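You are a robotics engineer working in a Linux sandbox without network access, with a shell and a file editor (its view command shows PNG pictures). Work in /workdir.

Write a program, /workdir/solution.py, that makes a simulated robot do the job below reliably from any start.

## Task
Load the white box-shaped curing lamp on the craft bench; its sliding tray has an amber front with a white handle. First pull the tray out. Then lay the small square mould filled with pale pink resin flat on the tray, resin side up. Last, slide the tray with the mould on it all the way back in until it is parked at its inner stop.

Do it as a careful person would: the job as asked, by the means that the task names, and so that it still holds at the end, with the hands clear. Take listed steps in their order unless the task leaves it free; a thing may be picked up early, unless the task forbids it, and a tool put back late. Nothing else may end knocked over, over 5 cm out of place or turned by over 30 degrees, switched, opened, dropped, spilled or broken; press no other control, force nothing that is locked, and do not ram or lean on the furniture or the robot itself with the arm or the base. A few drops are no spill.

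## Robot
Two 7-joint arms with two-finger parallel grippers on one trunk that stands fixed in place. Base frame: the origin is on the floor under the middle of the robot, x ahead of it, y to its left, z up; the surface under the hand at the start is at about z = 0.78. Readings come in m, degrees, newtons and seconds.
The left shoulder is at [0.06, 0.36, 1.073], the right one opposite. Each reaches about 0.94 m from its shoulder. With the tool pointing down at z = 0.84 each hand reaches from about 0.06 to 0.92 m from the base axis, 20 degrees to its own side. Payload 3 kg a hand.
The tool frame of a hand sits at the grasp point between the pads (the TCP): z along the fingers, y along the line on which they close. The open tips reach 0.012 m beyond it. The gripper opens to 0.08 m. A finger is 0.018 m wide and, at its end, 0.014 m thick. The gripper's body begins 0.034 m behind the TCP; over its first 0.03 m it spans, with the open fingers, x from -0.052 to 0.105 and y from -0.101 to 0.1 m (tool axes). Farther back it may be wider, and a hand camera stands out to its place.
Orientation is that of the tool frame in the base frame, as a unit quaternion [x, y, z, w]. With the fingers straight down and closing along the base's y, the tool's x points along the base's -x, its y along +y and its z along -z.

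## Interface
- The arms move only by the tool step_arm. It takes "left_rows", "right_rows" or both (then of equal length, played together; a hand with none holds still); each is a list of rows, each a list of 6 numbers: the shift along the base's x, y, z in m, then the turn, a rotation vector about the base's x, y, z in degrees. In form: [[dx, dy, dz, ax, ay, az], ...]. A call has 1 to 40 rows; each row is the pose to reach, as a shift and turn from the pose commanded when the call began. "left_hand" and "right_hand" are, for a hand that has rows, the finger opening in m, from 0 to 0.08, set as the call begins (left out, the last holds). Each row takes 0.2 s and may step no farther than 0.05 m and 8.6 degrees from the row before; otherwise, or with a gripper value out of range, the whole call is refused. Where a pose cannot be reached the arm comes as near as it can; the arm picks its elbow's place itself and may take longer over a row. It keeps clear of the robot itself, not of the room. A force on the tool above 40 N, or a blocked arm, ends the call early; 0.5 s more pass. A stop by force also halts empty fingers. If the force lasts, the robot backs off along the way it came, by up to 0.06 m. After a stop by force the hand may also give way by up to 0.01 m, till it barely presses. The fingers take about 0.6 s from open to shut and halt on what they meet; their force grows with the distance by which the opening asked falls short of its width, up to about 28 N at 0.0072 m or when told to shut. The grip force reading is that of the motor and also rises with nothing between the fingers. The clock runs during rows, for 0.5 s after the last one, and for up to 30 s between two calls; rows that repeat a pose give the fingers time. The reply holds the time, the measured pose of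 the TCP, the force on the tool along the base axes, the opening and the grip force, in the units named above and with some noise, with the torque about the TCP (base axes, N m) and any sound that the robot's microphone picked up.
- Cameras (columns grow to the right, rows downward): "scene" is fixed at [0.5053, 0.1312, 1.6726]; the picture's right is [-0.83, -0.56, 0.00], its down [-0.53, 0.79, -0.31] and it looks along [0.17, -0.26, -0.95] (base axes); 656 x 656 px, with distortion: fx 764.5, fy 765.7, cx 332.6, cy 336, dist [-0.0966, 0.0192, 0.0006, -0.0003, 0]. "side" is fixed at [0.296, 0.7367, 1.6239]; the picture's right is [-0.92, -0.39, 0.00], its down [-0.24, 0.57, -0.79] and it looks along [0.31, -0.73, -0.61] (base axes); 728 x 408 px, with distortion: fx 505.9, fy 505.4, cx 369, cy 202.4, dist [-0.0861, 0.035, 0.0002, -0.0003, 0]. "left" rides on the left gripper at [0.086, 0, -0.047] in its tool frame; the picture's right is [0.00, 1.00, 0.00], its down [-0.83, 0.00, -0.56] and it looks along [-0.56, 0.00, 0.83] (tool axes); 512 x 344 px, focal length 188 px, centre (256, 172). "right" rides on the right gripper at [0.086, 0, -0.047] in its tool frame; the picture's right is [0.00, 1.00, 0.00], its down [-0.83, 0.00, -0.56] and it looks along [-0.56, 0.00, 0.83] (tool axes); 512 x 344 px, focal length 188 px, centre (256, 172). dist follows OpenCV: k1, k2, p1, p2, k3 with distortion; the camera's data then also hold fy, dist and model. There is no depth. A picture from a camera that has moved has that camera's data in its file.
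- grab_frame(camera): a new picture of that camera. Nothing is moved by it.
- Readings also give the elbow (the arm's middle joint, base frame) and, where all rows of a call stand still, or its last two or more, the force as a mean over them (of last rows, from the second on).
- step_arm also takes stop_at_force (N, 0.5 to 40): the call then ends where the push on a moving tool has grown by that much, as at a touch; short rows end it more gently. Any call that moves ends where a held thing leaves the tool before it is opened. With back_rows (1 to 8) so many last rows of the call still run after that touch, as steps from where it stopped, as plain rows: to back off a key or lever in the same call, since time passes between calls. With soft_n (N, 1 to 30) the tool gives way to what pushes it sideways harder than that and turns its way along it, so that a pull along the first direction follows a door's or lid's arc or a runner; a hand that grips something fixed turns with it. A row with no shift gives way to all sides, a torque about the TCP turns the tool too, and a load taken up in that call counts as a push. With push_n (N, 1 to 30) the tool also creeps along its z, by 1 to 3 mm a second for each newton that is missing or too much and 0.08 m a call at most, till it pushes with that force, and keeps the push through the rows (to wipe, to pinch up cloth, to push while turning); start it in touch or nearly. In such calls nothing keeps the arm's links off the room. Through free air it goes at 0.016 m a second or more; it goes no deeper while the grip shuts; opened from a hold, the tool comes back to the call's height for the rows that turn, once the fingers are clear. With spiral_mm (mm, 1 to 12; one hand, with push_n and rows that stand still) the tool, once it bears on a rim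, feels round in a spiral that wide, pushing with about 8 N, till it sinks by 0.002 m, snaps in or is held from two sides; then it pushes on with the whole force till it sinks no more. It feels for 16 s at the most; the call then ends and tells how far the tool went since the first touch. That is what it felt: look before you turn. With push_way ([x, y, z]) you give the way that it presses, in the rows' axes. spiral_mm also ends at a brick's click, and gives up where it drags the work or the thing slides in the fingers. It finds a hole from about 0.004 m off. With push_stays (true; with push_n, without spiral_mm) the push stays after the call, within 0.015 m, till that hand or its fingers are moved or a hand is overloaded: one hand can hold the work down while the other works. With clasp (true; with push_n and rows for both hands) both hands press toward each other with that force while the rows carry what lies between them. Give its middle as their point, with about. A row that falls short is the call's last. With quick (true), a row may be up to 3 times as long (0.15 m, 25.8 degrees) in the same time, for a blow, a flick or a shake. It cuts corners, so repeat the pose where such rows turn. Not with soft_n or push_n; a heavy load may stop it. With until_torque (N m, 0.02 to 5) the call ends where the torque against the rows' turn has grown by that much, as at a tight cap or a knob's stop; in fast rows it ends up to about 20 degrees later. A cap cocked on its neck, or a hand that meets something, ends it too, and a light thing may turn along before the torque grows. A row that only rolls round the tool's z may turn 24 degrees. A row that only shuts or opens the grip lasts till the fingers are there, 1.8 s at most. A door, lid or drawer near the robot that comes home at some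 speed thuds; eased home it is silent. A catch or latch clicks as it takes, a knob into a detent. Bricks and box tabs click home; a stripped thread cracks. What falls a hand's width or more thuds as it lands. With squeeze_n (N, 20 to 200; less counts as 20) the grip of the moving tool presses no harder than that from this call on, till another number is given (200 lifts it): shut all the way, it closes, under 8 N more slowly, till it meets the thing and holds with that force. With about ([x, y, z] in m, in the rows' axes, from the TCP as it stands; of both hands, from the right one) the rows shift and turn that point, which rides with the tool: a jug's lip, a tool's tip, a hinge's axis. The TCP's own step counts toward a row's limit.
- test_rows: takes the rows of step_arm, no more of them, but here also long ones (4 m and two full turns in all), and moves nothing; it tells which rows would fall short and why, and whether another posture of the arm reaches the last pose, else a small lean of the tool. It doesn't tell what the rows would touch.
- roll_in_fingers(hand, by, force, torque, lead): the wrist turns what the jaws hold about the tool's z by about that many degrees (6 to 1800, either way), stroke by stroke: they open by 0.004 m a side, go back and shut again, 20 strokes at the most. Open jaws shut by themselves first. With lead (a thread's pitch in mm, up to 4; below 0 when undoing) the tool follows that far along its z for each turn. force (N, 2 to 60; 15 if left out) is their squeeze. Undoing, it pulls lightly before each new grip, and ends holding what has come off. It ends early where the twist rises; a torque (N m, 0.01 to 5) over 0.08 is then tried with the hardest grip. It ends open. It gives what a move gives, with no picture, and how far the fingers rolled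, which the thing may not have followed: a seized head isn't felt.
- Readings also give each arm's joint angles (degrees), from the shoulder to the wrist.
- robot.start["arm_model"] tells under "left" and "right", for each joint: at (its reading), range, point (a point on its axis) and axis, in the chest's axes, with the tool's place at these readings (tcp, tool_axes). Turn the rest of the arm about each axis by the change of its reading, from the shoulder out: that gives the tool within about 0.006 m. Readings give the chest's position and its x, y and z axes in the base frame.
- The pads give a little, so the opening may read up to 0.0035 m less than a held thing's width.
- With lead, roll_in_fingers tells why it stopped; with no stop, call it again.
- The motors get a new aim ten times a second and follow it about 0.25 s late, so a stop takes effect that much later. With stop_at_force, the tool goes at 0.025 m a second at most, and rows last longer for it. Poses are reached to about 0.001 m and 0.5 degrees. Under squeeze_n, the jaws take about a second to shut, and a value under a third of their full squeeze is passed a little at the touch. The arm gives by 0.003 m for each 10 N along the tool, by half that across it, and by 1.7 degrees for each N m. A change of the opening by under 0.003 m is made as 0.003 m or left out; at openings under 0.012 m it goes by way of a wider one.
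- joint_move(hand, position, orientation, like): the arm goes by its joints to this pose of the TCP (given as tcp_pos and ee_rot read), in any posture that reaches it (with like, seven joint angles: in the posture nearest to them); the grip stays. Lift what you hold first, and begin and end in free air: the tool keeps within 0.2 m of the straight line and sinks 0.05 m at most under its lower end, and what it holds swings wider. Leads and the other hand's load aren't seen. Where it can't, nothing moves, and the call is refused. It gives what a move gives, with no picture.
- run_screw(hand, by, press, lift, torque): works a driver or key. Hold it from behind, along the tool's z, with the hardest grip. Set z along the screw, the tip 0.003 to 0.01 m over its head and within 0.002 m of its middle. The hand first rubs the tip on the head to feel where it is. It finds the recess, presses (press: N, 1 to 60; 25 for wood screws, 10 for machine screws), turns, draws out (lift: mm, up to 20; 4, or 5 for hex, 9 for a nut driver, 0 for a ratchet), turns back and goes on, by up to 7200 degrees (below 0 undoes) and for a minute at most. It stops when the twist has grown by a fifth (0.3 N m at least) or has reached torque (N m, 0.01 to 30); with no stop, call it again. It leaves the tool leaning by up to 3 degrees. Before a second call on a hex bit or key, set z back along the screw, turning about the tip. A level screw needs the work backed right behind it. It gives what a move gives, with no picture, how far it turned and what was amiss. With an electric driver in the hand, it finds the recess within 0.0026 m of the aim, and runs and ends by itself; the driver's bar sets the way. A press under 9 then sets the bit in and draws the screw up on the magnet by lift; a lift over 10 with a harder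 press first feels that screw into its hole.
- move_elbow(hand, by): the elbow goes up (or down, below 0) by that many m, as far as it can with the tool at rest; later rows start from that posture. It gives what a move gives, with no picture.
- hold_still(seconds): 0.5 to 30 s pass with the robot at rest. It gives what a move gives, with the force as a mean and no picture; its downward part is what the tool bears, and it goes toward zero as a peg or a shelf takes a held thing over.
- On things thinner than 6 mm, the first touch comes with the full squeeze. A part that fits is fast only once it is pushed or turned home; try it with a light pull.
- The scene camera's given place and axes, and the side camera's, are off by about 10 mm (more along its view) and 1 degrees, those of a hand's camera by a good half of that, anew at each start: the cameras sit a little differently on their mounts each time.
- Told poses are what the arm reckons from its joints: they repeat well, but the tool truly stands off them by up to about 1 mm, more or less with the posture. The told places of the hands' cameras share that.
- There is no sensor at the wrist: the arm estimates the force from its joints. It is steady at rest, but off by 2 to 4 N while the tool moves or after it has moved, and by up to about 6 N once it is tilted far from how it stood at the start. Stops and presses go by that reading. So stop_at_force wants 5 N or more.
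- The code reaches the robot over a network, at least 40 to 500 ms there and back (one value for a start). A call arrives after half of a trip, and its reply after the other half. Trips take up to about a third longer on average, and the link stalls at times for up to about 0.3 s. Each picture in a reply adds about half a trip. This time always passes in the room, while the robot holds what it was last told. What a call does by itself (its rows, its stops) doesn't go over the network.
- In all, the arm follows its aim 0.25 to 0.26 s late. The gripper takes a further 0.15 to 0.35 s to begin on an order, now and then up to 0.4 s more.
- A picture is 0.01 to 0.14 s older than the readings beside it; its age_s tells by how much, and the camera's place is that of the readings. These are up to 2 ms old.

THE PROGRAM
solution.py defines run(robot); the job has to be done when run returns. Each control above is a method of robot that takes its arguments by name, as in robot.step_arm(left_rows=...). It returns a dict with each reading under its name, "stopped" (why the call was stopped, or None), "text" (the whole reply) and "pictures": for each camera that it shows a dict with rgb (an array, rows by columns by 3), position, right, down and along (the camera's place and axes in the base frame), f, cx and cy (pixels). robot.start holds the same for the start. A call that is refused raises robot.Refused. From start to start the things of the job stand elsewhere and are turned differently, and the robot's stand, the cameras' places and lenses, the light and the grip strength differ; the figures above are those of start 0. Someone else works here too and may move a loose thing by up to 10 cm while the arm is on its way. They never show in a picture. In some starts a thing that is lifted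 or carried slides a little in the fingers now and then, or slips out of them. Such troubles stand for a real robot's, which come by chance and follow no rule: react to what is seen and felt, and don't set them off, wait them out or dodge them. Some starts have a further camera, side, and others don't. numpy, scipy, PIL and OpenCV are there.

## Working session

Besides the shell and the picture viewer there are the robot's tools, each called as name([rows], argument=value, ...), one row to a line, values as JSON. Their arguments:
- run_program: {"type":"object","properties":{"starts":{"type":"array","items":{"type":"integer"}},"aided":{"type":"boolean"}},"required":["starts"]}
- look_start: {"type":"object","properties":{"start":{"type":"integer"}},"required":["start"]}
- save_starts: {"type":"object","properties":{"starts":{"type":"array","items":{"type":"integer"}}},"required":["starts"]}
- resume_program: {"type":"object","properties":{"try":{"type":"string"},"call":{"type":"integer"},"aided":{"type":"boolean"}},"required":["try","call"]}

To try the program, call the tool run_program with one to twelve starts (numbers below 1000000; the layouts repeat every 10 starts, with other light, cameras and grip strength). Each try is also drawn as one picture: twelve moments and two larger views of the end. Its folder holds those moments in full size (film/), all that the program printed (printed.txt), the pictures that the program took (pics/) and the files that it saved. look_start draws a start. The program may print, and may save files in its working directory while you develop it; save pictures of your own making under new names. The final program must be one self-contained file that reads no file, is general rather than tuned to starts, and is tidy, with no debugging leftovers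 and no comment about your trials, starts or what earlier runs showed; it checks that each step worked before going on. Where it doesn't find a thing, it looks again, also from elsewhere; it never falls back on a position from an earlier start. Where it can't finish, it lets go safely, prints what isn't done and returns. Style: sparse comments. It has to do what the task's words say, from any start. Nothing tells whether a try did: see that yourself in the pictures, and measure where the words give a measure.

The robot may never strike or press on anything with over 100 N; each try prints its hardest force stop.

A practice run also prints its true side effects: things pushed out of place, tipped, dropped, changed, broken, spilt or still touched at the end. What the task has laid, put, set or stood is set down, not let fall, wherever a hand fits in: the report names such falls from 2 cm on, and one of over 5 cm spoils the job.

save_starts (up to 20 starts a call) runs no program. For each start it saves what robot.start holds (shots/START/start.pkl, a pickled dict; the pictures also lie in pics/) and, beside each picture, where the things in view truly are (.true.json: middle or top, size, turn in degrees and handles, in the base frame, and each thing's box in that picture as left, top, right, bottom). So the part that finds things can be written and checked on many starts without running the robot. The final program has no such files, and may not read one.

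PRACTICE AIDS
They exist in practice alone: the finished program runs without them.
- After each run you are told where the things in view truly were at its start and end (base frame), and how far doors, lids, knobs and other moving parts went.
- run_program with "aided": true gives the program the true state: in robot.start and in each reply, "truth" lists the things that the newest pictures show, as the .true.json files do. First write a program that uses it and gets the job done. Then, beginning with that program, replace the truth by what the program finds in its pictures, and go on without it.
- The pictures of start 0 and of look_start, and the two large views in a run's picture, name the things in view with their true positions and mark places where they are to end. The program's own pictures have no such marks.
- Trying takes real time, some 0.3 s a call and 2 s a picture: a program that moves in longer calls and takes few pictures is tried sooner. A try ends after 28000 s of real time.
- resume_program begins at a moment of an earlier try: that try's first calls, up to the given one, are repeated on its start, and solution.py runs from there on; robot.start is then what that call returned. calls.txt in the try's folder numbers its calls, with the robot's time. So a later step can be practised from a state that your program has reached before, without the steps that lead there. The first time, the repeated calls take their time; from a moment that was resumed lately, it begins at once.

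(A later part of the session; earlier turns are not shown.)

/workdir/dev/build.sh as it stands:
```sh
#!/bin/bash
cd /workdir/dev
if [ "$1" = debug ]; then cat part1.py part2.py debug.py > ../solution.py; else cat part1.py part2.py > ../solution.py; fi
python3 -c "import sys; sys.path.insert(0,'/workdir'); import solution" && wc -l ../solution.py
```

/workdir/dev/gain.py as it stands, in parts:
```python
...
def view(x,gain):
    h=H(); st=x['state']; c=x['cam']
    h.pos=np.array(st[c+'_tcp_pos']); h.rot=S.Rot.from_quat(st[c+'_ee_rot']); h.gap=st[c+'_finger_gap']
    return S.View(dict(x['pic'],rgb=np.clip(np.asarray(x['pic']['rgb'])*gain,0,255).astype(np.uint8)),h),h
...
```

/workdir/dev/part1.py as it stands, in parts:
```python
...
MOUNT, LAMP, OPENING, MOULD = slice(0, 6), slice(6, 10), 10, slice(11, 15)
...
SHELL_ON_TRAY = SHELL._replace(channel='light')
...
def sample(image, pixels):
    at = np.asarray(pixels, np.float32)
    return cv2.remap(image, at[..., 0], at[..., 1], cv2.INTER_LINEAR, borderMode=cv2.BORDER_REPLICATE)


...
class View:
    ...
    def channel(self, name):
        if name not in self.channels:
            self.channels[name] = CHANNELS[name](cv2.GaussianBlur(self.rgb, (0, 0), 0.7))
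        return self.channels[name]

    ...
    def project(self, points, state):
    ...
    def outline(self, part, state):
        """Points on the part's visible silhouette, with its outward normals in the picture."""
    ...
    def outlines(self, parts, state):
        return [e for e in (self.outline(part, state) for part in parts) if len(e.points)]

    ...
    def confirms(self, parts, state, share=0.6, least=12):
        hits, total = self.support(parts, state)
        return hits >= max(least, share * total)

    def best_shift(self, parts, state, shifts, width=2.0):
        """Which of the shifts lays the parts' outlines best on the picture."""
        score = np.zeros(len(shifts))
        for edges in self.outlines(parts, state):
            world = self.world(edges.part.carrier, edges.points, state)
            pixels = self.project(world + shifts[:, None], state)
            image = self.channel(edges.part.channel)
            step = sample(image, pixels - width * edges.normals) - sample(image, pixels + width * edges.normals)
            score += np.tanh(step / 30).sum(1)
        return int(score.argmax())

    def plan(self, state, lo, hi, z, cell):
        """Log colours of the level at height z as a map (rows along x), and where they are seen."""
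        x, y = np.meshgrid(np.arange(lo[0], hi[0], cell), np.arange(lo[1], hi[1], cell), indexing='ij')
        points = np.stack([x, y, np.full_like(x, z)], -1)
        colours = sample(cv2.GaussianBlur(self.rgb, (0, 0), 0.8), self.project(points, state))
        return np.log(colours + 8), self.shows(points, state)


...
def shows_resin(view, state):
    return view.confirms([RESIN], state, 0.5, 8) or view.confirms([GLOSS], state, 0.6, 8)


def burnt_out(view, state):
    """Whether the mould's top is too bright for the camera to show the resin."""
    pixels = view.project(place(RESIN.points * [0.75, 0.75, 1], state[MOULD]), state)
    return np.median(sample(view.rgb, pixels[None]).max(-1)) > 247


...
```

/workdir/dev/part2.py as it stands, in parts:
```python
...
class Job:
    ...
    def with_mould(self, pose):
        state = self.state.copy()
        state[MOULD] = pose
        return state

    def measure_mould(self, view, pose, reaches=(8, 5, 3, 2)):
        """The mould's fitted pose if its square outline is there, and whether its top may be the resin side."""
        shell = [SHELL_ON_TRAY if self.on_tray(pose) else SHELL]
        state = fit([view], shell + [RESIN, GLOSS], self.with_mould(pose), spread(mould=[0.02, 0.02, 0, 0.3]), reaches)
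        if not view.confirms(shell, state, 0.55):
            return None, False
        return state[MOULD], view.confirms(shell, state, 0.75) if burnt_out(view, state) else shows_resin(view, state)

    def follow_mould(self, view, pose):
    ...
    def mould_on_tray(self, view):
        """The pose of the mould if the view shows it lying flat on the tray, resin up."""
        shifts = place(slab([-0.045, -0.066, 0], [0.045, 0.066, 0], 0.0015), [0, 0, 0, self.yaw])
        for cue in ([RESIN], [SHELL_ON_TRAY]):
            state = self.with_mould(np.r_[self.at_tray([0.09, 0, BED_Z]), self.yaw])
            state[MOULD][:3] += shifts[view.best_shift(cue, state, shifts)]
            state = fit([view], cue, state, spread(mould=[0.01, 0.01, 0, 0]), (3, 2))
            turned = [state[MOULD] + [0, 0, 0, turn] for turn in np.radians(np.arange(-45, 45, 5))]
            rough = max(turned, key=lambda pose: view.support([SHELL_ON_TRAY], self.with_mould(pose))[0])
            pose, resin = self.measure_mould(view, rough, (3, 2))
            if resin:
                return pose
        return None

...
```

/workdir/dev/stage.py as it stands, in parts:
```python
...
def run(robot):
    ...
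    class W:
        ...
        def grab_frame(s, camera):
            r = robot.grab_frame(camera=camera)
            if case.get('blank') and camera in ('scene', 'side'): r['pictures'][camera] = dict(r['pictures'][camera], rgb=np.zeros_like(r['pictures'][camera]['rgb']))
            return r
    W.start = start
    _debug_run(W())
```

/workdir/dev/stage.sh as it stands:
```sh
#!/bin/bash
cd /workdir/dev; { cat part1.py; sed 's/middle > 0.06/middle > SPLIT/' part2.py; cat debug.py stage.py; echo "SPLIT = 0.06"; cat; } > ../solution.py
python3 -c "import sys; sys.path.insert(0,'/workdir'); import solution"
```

```bash
cd /workdir && python3 - <<'E'
p='dev/part1.py'
s=open(p).read()
old=s[s.index('    def best_shift(self'):s.index('    def plan(self')]
new='''    def steps(self, parts, state, shifts, width=2.0):
        """By how much the parts stand out at each outline point, for each of the shifts."""
        steps = [np.zeros((len(shifts), 1))]
        for edges in self.outlines(parts, state):
            world = self.world(edges.part.carrier, edges.points, state)
            pixels = self.project(world + shifts[:, None], state)
            image = self.channel(edges.part.channel)
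            steps.append(sample(image, pixels - width * edges.normals) - sample(image, pixels + width * edges.normals))
        return np.hstack(steps)

    def contrast(self, parts, state):
        return np.median(self.steps(parts, state, np.zeros((1, 3))))

    def best_shift(self, parts, state, shifts, width=2.0):
        """Which of the shifts lays the parts' outlines best on the picture."""
        return int(np.tanh(self.steps(parts, state, shifts, width) / 30).sum(1).argmax())

'''
s=s.replace(old,new)
open(p,'w').write(s)
p='dev/part2.py'
s=open(p).read()
old='''        return state[MOULD], view.confirms(shell, state, 0.75) if burnt_out(view, state) else shows_resin(view, state)
'''
new='''        return state[MOULD], shows_resin(view, state) or (burnt_out(view, state) and view.confirms(shell, state, 0.75))
'''
assert old in s
s=s.replace(old,new)
old='''            if resin:
                return pose
'''
new='''            # The lamp's pink button is mirrored in the tray, but without a sharp outline.
            if resin and view.contrast([SHELL_ON_TRAY], self.with_mould(pose)) > 22:
                return pose
'''
assert old in s
s=s.replace(old,new)
open(p,'w').write(s)
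E
dev/build.sh; awk 'length>120' solution.py; python3 dev/gain.py 0.6 1 1.25 1.5 1.8 | grep -v "resin\|pick"
```

```text
1048 ../solution.py
gain 0.6
   empty follow_lamp 75 / 75 wrong 0 []
   empty hover_at_handle 35 / 35 wrong 0 []
   empty views 10 / 10 wrong 0 []
   find 34 / 34 wrong 0 []
   tray follow_lamp 97 / 97 wrong 0 []
   tray hover_at_handle 60 / 60 wrong 0 []
gain 1.0
   empty follow_lamp 75 / 75 wrong 0 []
   empty hover_at_handle 35 / 35 wrong 0 []
   empty views 10 / 10 wrong 0 []
   find 34 / 34 wrong 0 []
   tray follow_lamp 97 / 97 wrong 0 []
   tray hover_at_handle 60 / 60 wrong 0 []
gain 1.25
   empty follow_lamp 75 / 75 wrong 0 []
   empty hover_at_handle 35 / 35 wrong 0 []
   empty views 10 / 10 wrong 0 []
   find 34 / 34 wrong 0 []
   tray follow_lamp 97 / 97 wrong 0 []
   tray hover_at_handle 60 / 60 wrong 0 []
gain 1.5
   empty follow_lamp 75 / 75 wrong 0 []
   empty hover_at_handle 35 / 35 wrong 0 []
   empty views 10 / 10 wrong 0 []
   find 32 / 34 wrong 0 [('026_start11', 11), ('026_start11', 19)]
   tray follow_lamp 96 / 97 wrong 0 [('039_start24', 24)]
   tray hover_at_handle 60 / 60 wrong 0 []
gain 1.8
   empty follow_lamp 75 / 75 wrong 0 []
   empty hover_at_handle 34 / 35 wrong 1 [('033_start32', 1)]
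   empty views 10 / 10 wrong 0 []
   find 29 / 34 wrong 0 [('023_start29', 15), ('025_start28', 11), ('026_start14', 11)]
   tray follow_lamp 93 / 97 wrong 0 [('037_start34', 23), ('038_start30', 31), ('038_start39', 26)]
   tray hover_at_handle 60 / 60 wrong 0 []
```

```bash
cd /workdir && python3 - <<'E'
p='dev/stage.py'
s=open(p).read()
s=s.replace('''            return r
    W.start''','''            if case.get('gain'): r['pictures'][camera] = dict(r['pictures'][camera], rgb=np.clip(np.asarray(r['pictures'][camera]['rgb']) * case['gain'], 0, 255).astype(np.uint8))
            return r
    W.start''')
open(p,'w').write(s)
E
dev/stage.sh <<'E'
CASES=[(0.605,-0.101,dict()),(0.463,-0.143,dict(gain=1.8)),(0.465,-0.121,dict(gain=1.45)),(0.58,-0.082,dict(gain=0.6))]
E
```

```text
(no output)
```

run_program(starts=[55,54,57,2], aided=true)

```text
start 55: the program ran to its end; ended at 114 s after 80 calls; force stops 0; side effects: none; picture: runs/045_start55/film.png
truly, at the start (base frame, m): curing tray middle [0.894, -0.05, 0.797], slid to 0.0 (shut 0.0, open 0.115); filled resin mould middle [0.605, -0.101, 0.785], turned 58.0 degrees; heart bead board middle [0.652, 0.175, 0.783], turned -76.0 degrees; fish bead board middle [0.672, 0.075, 0.783], turned -109.0 degrees; label roll middle [0.688, 0.268, 0.805], turned -90.0 degrees; brooch middle [0.642, -0.27, 0.785], turned -90.0 degrees; label roll middle [0.638, 0.32, 0.805], turned -90.0 degrees; rubber stamp middle [0.645, -0.36, 0.812], turned -112.0 degrees; heat press heat dial middle [0.782, 0.176, 0.838], turned to 0.0 degrees (shut 0.0, open 180.0); bangle middle [0.69, -0.2, 0.786], turned -90.0 degrees; spent label roll middle [0.648, 0.388, 0.805], turned -90.0 degrees; heat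 press switch middle [0.774, 0.315, 0.83], turned to -0.0 degrees (shut 0.0, open 20.0); ink pad middle [0.73, -0.38, 0.787], turned -81.0 degrees; ultrasonic cleaner start button middle [0.814, -0.328, 0.828], slid to -0.0 (shut 0.0, open 0.002); ultrasonic cleaner lid middle [0.894, -0.3, 0.869], turned to -0.0 degrees (shut 0.0, open 100.0); order card middle [0.69, -0.5, 0.78], turned -90.0 degrees
truly, at the end (base frame, m): curing tray middle [0.892, -0.051, 0.797], slid to 0.0 (shut 0.0, open 0.115); filled resin mould middle [0.926, -0.052, 0.794], turned 89.0 degrees; fish bead board middle [0.672, 0.075, 0.783], turned -109.0 degrees; uv lamp start button middle [0.893, -0.096, 0.865], slid to -0.0 (shut 0.0, open 0.002); bangle middle [0.69, -0.2, 0.786], turned -90.0 degrees; heat press heat dial middle [0.782, 0.176, 0.838], turned to 0.0 degrees (shut 0.0, open 180.0); uv lamp middle [0.934, -0.051, 0.822], turned -91.0 degrees; heart bead board middle [0.652, 0.175, 0.783], turned -76.0 degrees; brooch middle [0.642, -0.27, 0.785], turned -90.0 degrees; spent label roll middle [0.648, 0.388, 0.805], turned -90.0 degrees; ultrasonic cleaner start button middle [0.814, -0.328, 0.828], slid to -0.0 (shut 0.0, open 0.002); label roll middle [0.638, 0.32, 0.805], turned -90.0 degrees; ultrasonic cleaner lid middle [0.894, -0.3, 0.869], turned to -0.0 degrees (shut 0.0, open 100.0); label roll middle [0.688, 0.268, 0.805], turned -90.0 degrees; rubber stamp middle [0.645, -0.36, 0.812], turned -112.0 degrees; pin back middle [0.66, 0.475, 0.786], turned -90.0 degrees
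truly, parts that move: curing tray slides from 0 (shut) to 115 (open) mm: 0 at the start, 0 to 113.8 on the way, 0 at the end; heat press heat dial turns from 0 (shut) to 180 (open) degrees: 0 at the start, 0 to 0 on the way, 0 at the end; heat press switch turns from 0 (shut) to 20 (open) degrees: -0 at the start, -0 to -0 on the way, -0 at the end; ultrasonic cleaner start button slides from 0 (shut) to 2 (open) mm: -0 at the start, -0 to -0 on the way, -0 at the end; ultrasonic cleaner lid turns from 0 (shut) to 100 (open) degrees: -0 at the start, -0 to -0 on the way, -0 at the end; uv lamp start button slides from 0 (shut) to 2 (open) mm: -0 at the start, -0 to -0 on the way, -0 at the end
case {}
Done.

start 54: the program ran to its end; ended at 131 s after 81 calls; force stops 0; side effects: none; picture: runs/045_start54/film.png
truly, at the start (base frame, m): curing tray middle [0.894, -0.05, 0.797], slid to 0.0 (shut 0.0, open 0.115); filled resin mould middle [0.463, -0.143, 0.785], turned -78.0 degrees; label roll middle [0.688, 0.268, 0.805], turned -90.0 degrees; label roll middle [0.638, 0.32, 0.805], turned -90.0 degrees; heat press heat dial middle [0.782, 0.176, 0.838], turned to 0.0 degrees (shut 0.0, open 180.0); heart bead board middle [0.652, 0.175, 0.783], turned -76.0 degrees; heat press switch middle [0.774, 0.315, 0.83], turned to -0.0 degrees (shut 0.0, open 20.0); spent label roll middle [0.648, 0.388, 0.805], turned -90.0 degrees; fish bead board middle [0.672, 0.075, 0.783], turned -109.0 degrees; rubber stamp middle [0.645, -0.36, 0.812], turned -112.0 degrees; brooch middle [0.642, -0.27, 0.785], turned -90.0 degrees; bangle middle [0.69, -0.2, 0.786], turned -90.0 degrees; heat press middle [0.883, 0.24, 0.821], turned -90.0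 degrees; pin back middle [0.66, 0.475, 0.786], turned -90.0 degrees; ink pad middle [0.73, -0.38, 0.787], turned -81.0 degrees; press lever middle [0.783, 0.58, 0.996], turned to -0.0 degrees (shut 0.0, open 32.0)
truly, at the end (base frame, m): curing tray middle [0.893, -0.05, 0.797], slid to 0.0 (shut 0.0, open 0.115); filled resin mould middle [0.928, -0.05, 0.794], turned -90.0 degrees; fish bead board middle [0.672, 0.075, 0.783], turned -109.0 degrees; uv lamp start button middle [0.894, -0.095, 0.865], slid to -0.0 (shut 0.0, open 0.002); bangle middle [0.69, -0.2, 0.786], turned -90.0 degrees; heat press heat dial middle [0.782, 0.176, 0.838], turned to 0.0 degrees (shut 0.0, open 180.0); brooch middle [0.642, -0.27, 0.785], turned -90.0 degrees; uv lamp middle [0.935, -0.05, 0.822], turned -90.0 degrees; heart bead board middle [0.652, 0.175, 0.783], turned -76.0 degrees; spent label roll middle [0.648, 0.388, 0.805], turned -90.0 degrees; ultrasonic cleaner start button middle [0.814, -0.328, 0.828], slid to -0.0 (shut 0.0, open 0.002); ultrasonic cleaner lid middle [0.894, -0.3, 0.869], turned to -0.0 degrees (shut 0.0, open 100.0); label roll middle [0.638, 0.32, 0.805], turned -90.0 degrees; rubber stamp middle [0.645, -0.36, 0.812], turned -112.0 degrees; label roll middle [0.688, 0.268, 0.805], turned -90.0 degrees; ultrasonic cleaner middle [0.89, -0.3, 0.823], turned -90.0 degrees
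truly, parts that move: curing tray slides from 0 (shut) to 115 (open) mm: 0 at the start, 0 to 111.6 on the way, 0 at the end; heat press heat dial turns from 0 (shut) to 180 (open) degrees: 0 at the start, 0 to 0 on the way, 0 at the end; heat press switch turns from 0 (shut) to 20 (open) degrees: -0 at the start, -0 to -0 on the way, -0 at the end; press lever turns from 0 (shut) to 32 (open) degrees: -0 at the start, -0 to -0 on the way, -0 at the end; ultrasonic cleaner start button slides from 0 (shut) to 2 (open) mm: -0 at the start, -0 to -0 on the way, -0 at the end; ultrasonic cleaner lid turns from 0 (shut) to 100 (open) degrees: -0 at the start, -0 to -0 on the way, -0 at the end; uv lamp start button slides from 0 (shut) to 2 (open) mm: -0 at the start, -0 to -0 on the way, -0 at the end
case {'gain': 1.8}
Done.

start 57: the program ran to its end; ended at 136 s after 82 calls; force stops 0; side effects: none; picture: runs/045_start57/film.png
truly, at the start (base frame, m): curing tray middle [0.894, -0.1, 0.797], slid to 0.0 (shut 0.0, open 0.115); filled resin mould middle [0.465, -0.121, 0.785], turned -124.0 degrees; rubber stamp middle [0.645, -0.41, 0.812], turned -112.0 degrees; brooch middle [0.642, -0.32, 0.785], turned -90.0 degrees; ink pad middle [0.73, -0.43, 0.787], turned -81.0 degrees; bangle middle [0.69, -0.25, 0.786], turned -90.0 degrees; order card middle [0.69, -0.55, 0.78], turned -90.0 degrees; ultrasonic cleaner start button middle [0.814, -0.378, 0.828], slid to -0.0 (shut 0.0, open 0.002); heart bead board middle [0.652, 0.125, 0.783], turned -76.0 degrees; fish bead board middle [0.672, 0.025, 0.783], turned -109.0 degrees; label roll middle [0.638, 0.27, 0.805], turned -90.0 degrees; label roll middle [0.688, 0.218, 0.805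], turned -90.0 degrees; calculator clear key middle [0.639, -0.667, 0.798], slid to -0.0 (shut 0.0, open 0.002); calculator one key middle [0.666, -0.667, 0.798], slid to -0.0 (shut 0.0, open 0.002); ultrasonic cleaner lid middle [0.894, -0.35, 0.869], turned to -0.0 degrees (shut 0.0, open 100.0); heat press heat dial middle [0.782, 0.126, 0.838], turned to 0.0 degrees (shut 0.0, open 180.0)
truly, at the end (base frame, m): curing tray middle [0.893, -0.101, 0.797], slid to 0.0 (shut 0.0, open 0.115); filled resin mould middle [0.906, -0.121, 0.794], turned -89.0 degrees; fish bead board middle [0.672, 0.025, 0.783], turned -109.0 degrees; uv lamp start button middle [0.894, -0.146, 0.865], slid to -0.0 (shut 0.0, open 0.002); bangle middle [0.69, -0.25, 0.786], turned -90.0 degrees; heat press heat dial middle [0.782, 0.126, 0.838], turned to 0.0 degrees (shut 0.0, open 180.0); uv lamp middle [0.935, -0.101, 0.822], turned -90.0 degrees; brooch middle [0.642, -0.32, 0.785], turned -90.0 degrees; heart bead board middle [0.652, 0.125, 0.783], turned -76.0 degrees; ultrasonic cleaner start button middle [0.814, -0.378, 0.828], slid to -0.0 (shut 0.0, open 0.002); ultrasonic cleaner lid middle [0.894, -0.35, 0.869], turned to -0.0 degrees (shut 0.0, open 100.0); spent label roll middle [0.648, 0.338, 0.805], turned -90.0 degrees; rubber stamp middle [0.645, -0.41, 0.812], turned -112.0 degrees; press lever middle [0.783, 0.53, 0.996], turned to -0.0 degrees (shut 0.0, open 32.0); pin back middle [0.66, 0.425, 0.786], turned -90.0 degrees; label roll middle [0.688, 0.218, 0.805], turned -90.0 degrees
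truly, parts that move: curing tray slides from 0 (shut) to 115 (open) mm: 0 at the start, 0 to 113.7 on the way, 0 at the end; ultrasonic cleaner start button slides from 0 (shut) to 2 (open) mm: -0 at the start, -0 to -0 on the way, -0 at the end; calculator clear key slides from 0 (shut) to 2 (open) mm: -0 at the start, -0 to -0 on the way, -0 at the end; calculator one key slides from 0 (shut) to 2 (open) mm: -0 at the start, -0 to -0 on the way, -0 at the end; ultrasonic cleaner lid turns from 0 (shut) to 100 (open) degrees: -0 at the start, -0 to -0 on the way, -0 at the end; heat press heat dial turns from 0 (shut) to 180 (open) degrees: 0 at the start, 0 to 0 on the way, 0 at the end; press lever turns from 0 (shut) to 32 (open) degrees: -0 at the start, -0 to -0 on the way, -0 at the end; calculator four key slides from 0 (shut) to 2 (open) mm: -0 at the start, -0 to -0 on the way, -0 at the end
case {'gain': 1.45}
Done.

start 2: the program ran to its end; ended at 111 s after 82 calls; force stops 0; side effects: none; picture: runs/045_start2/film.png
truly, at the start (base frame, m): curing tray middle [0.894, 0.0, 0.797], slid to 0.0 (shut 0.0, open 0.115); filled resin mould middle [0.58, -0.082, 0.785], turned -47.0 degrees; curing tray bed top [0.915, 0.0, 0.789], turned -90.0 degrees; rubber stamp middle [0.645, -0.31, 0.812], turned -112.0 degrees; brooch middle [0.642, -0.22, 0.785], turned -90.0 degrees; ultrasonic cleaner start button middle [0.814, -0.278, 0.828], slid to -0.0 (shut 0.0, open 0.002); bangle middle [0.69, -0.15, 0.786], turned -90.0 degrees; ink pad middle [0.73, -0.33, 0.787], turned -81.0 degrees; label roll middle [0.638, 0.37, 0.805], turned -90.0 degrees; heart bead board middle [0.652, 0.225, 0.783], turned -76.0 degrees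; ultrasonic cleaner lid middle [0.894, -0.25, 0.869], turned to -0.0 degrees (shut 0.0, open 100.0); label roll middle [0.688, 0.318, 0.805], turned -90.0 degrees; fish bead board middle [0.672, 0.125, 0.783], turned -109.0 degrees; spent label roll middle [0.648, 0.438, 0.805], turned -90.0 degrees; heat press heat dial middle [0.782, 0.226, 0.838], turned to 0.0 degrees (shut 0.0, open 180.0); ultrasonic cleaner middle [0.89, -0.25, 0.823], turned -90.0 degrees
truly, at the end (base frame, m): curing tray middle [0.894, 0.0, 0.797], slid to 0.0 (shut 0.0, open 0.115); filled resin mould middle [0.927, -0.001, 0.794], turned 0.0 degrees; fish bead board middle [0.672, 0.125, 0.783], turned -109.0 degrees; uv lamp start button middle [0.894, -0.045, 0.865], slid to -0.0 (shut 0.0, open 0.002); bangle middle [0.69, -0.15, 0.786], turned -90.0 degrees; heat press heat dial middle [0.782, 0.226, 0.838], turned to 0.0 degrees (shut 0.0, open 180.0); heart bead board middle [0.652, 0.225, 0.783], turned -76.0 degrees; uv lamp middle [0.935, 0.0, 0.822], turned -91.0 degrees; brooch middle [0.642, -0.22, 0.785], turned -90.0 degrees; label roll middle [0.638, 0.37, 0.805], turned -90.0 degrees; spent label roll middle [0.648, 0.438, 0.805], turned -90.0 degrees; ultrasonic cleaner start button middle [0.814, -0.278, 0.828], slid to -0.0 (shut 0.0, open 0.002); ultrasonic cleaner lid middle [0.894, -0.25, 0.869], turned to -0.0 degrees (shut 0.0, open 100.0); label roll middle [0.688, 0.318, 0.805], turned -90.0 degrees; rubber stamp middle [0.645, -0.31, 0.812], turned -112.0 degrees; ultrasonic cleaner middle [0.89, -0.25, 0.823], turned -90.0 degrees
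truly, parts that move: curing tray slides from 0 (shut) to 115 (open) mm: 0 at the start, 0 to 112.3 on the way, 0 at the end; ultrasonic cleaner start button slides from 0 (shut) to 2 (open) mm: -0 at the start, -0 to -0 on the way, -0 at the end; ultrasonic cleaner lid turns from 0 (shut) to 100 (open) degrees: -0 at the start, -0 to -0 on the way, -0 at the end; heat press heat dial turns from 0 (shut) to 180 (open) degrees: 0 at the start, 0 to 0 on the way, 0 at the end; uv lamp start button slides from 0 (shut) to 2 (open) mm: -0 at the start, -0 to -0 on the way, -0 at the end; calculator clear key slides from 0 (shut) to 2 (open) mm: -0 at the start, -0 to -0 on the way, -0 at the end; press lever turns from 0 (shut) to 32 (open) degrees: -0 at the start, -0 to -0 on the way, -0 at the end
case {'gain': 0.6}
Done.
```

```bash
cd /workdir && dev/build.sh && awk 'length>120' solution.py; python3 - <<'E'
import ast,collections,re
src=open('/workdir/solution.py').read(); t=ast.parse(src)
names=[n.name for n in ast.walk(t) if isinstance(n,(ast.FunctionDef,ast.ClassDef))]
names+=[x.id for n in t.body if isinstance(n,ast.Assign) for x in ast.walk(n.targets[0]) if isinstance(x,ast.Name)]
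names+=list({n.attr for n in ast.walk(t) if isinstance(n,ast.Attribute) and isinstance(n.ctx,ast.Store)})
loads=collections.Counter([n.id for n in ast.walk(t) if isinstance(n,ast.Name) and isinstance(n.ctx,ast.Load)]+[n.attr for n in ast.walk(t) if isinstance(n,ast.Attribute) and isinstance(n.ctx,ast.Load)])
print('unused:',[n for n in names if not loads[n]])
E
grep -n "truth\|open(\|pickle\|print" solution.py
```

```text
1048 ../solution.py
unused: ['__init__', '__init__', '__init__']
1031:            print('Setback:', trouble)
1048:    print('Not done: ' + '; '.join(left) + '.' if left else 'Done.')
```

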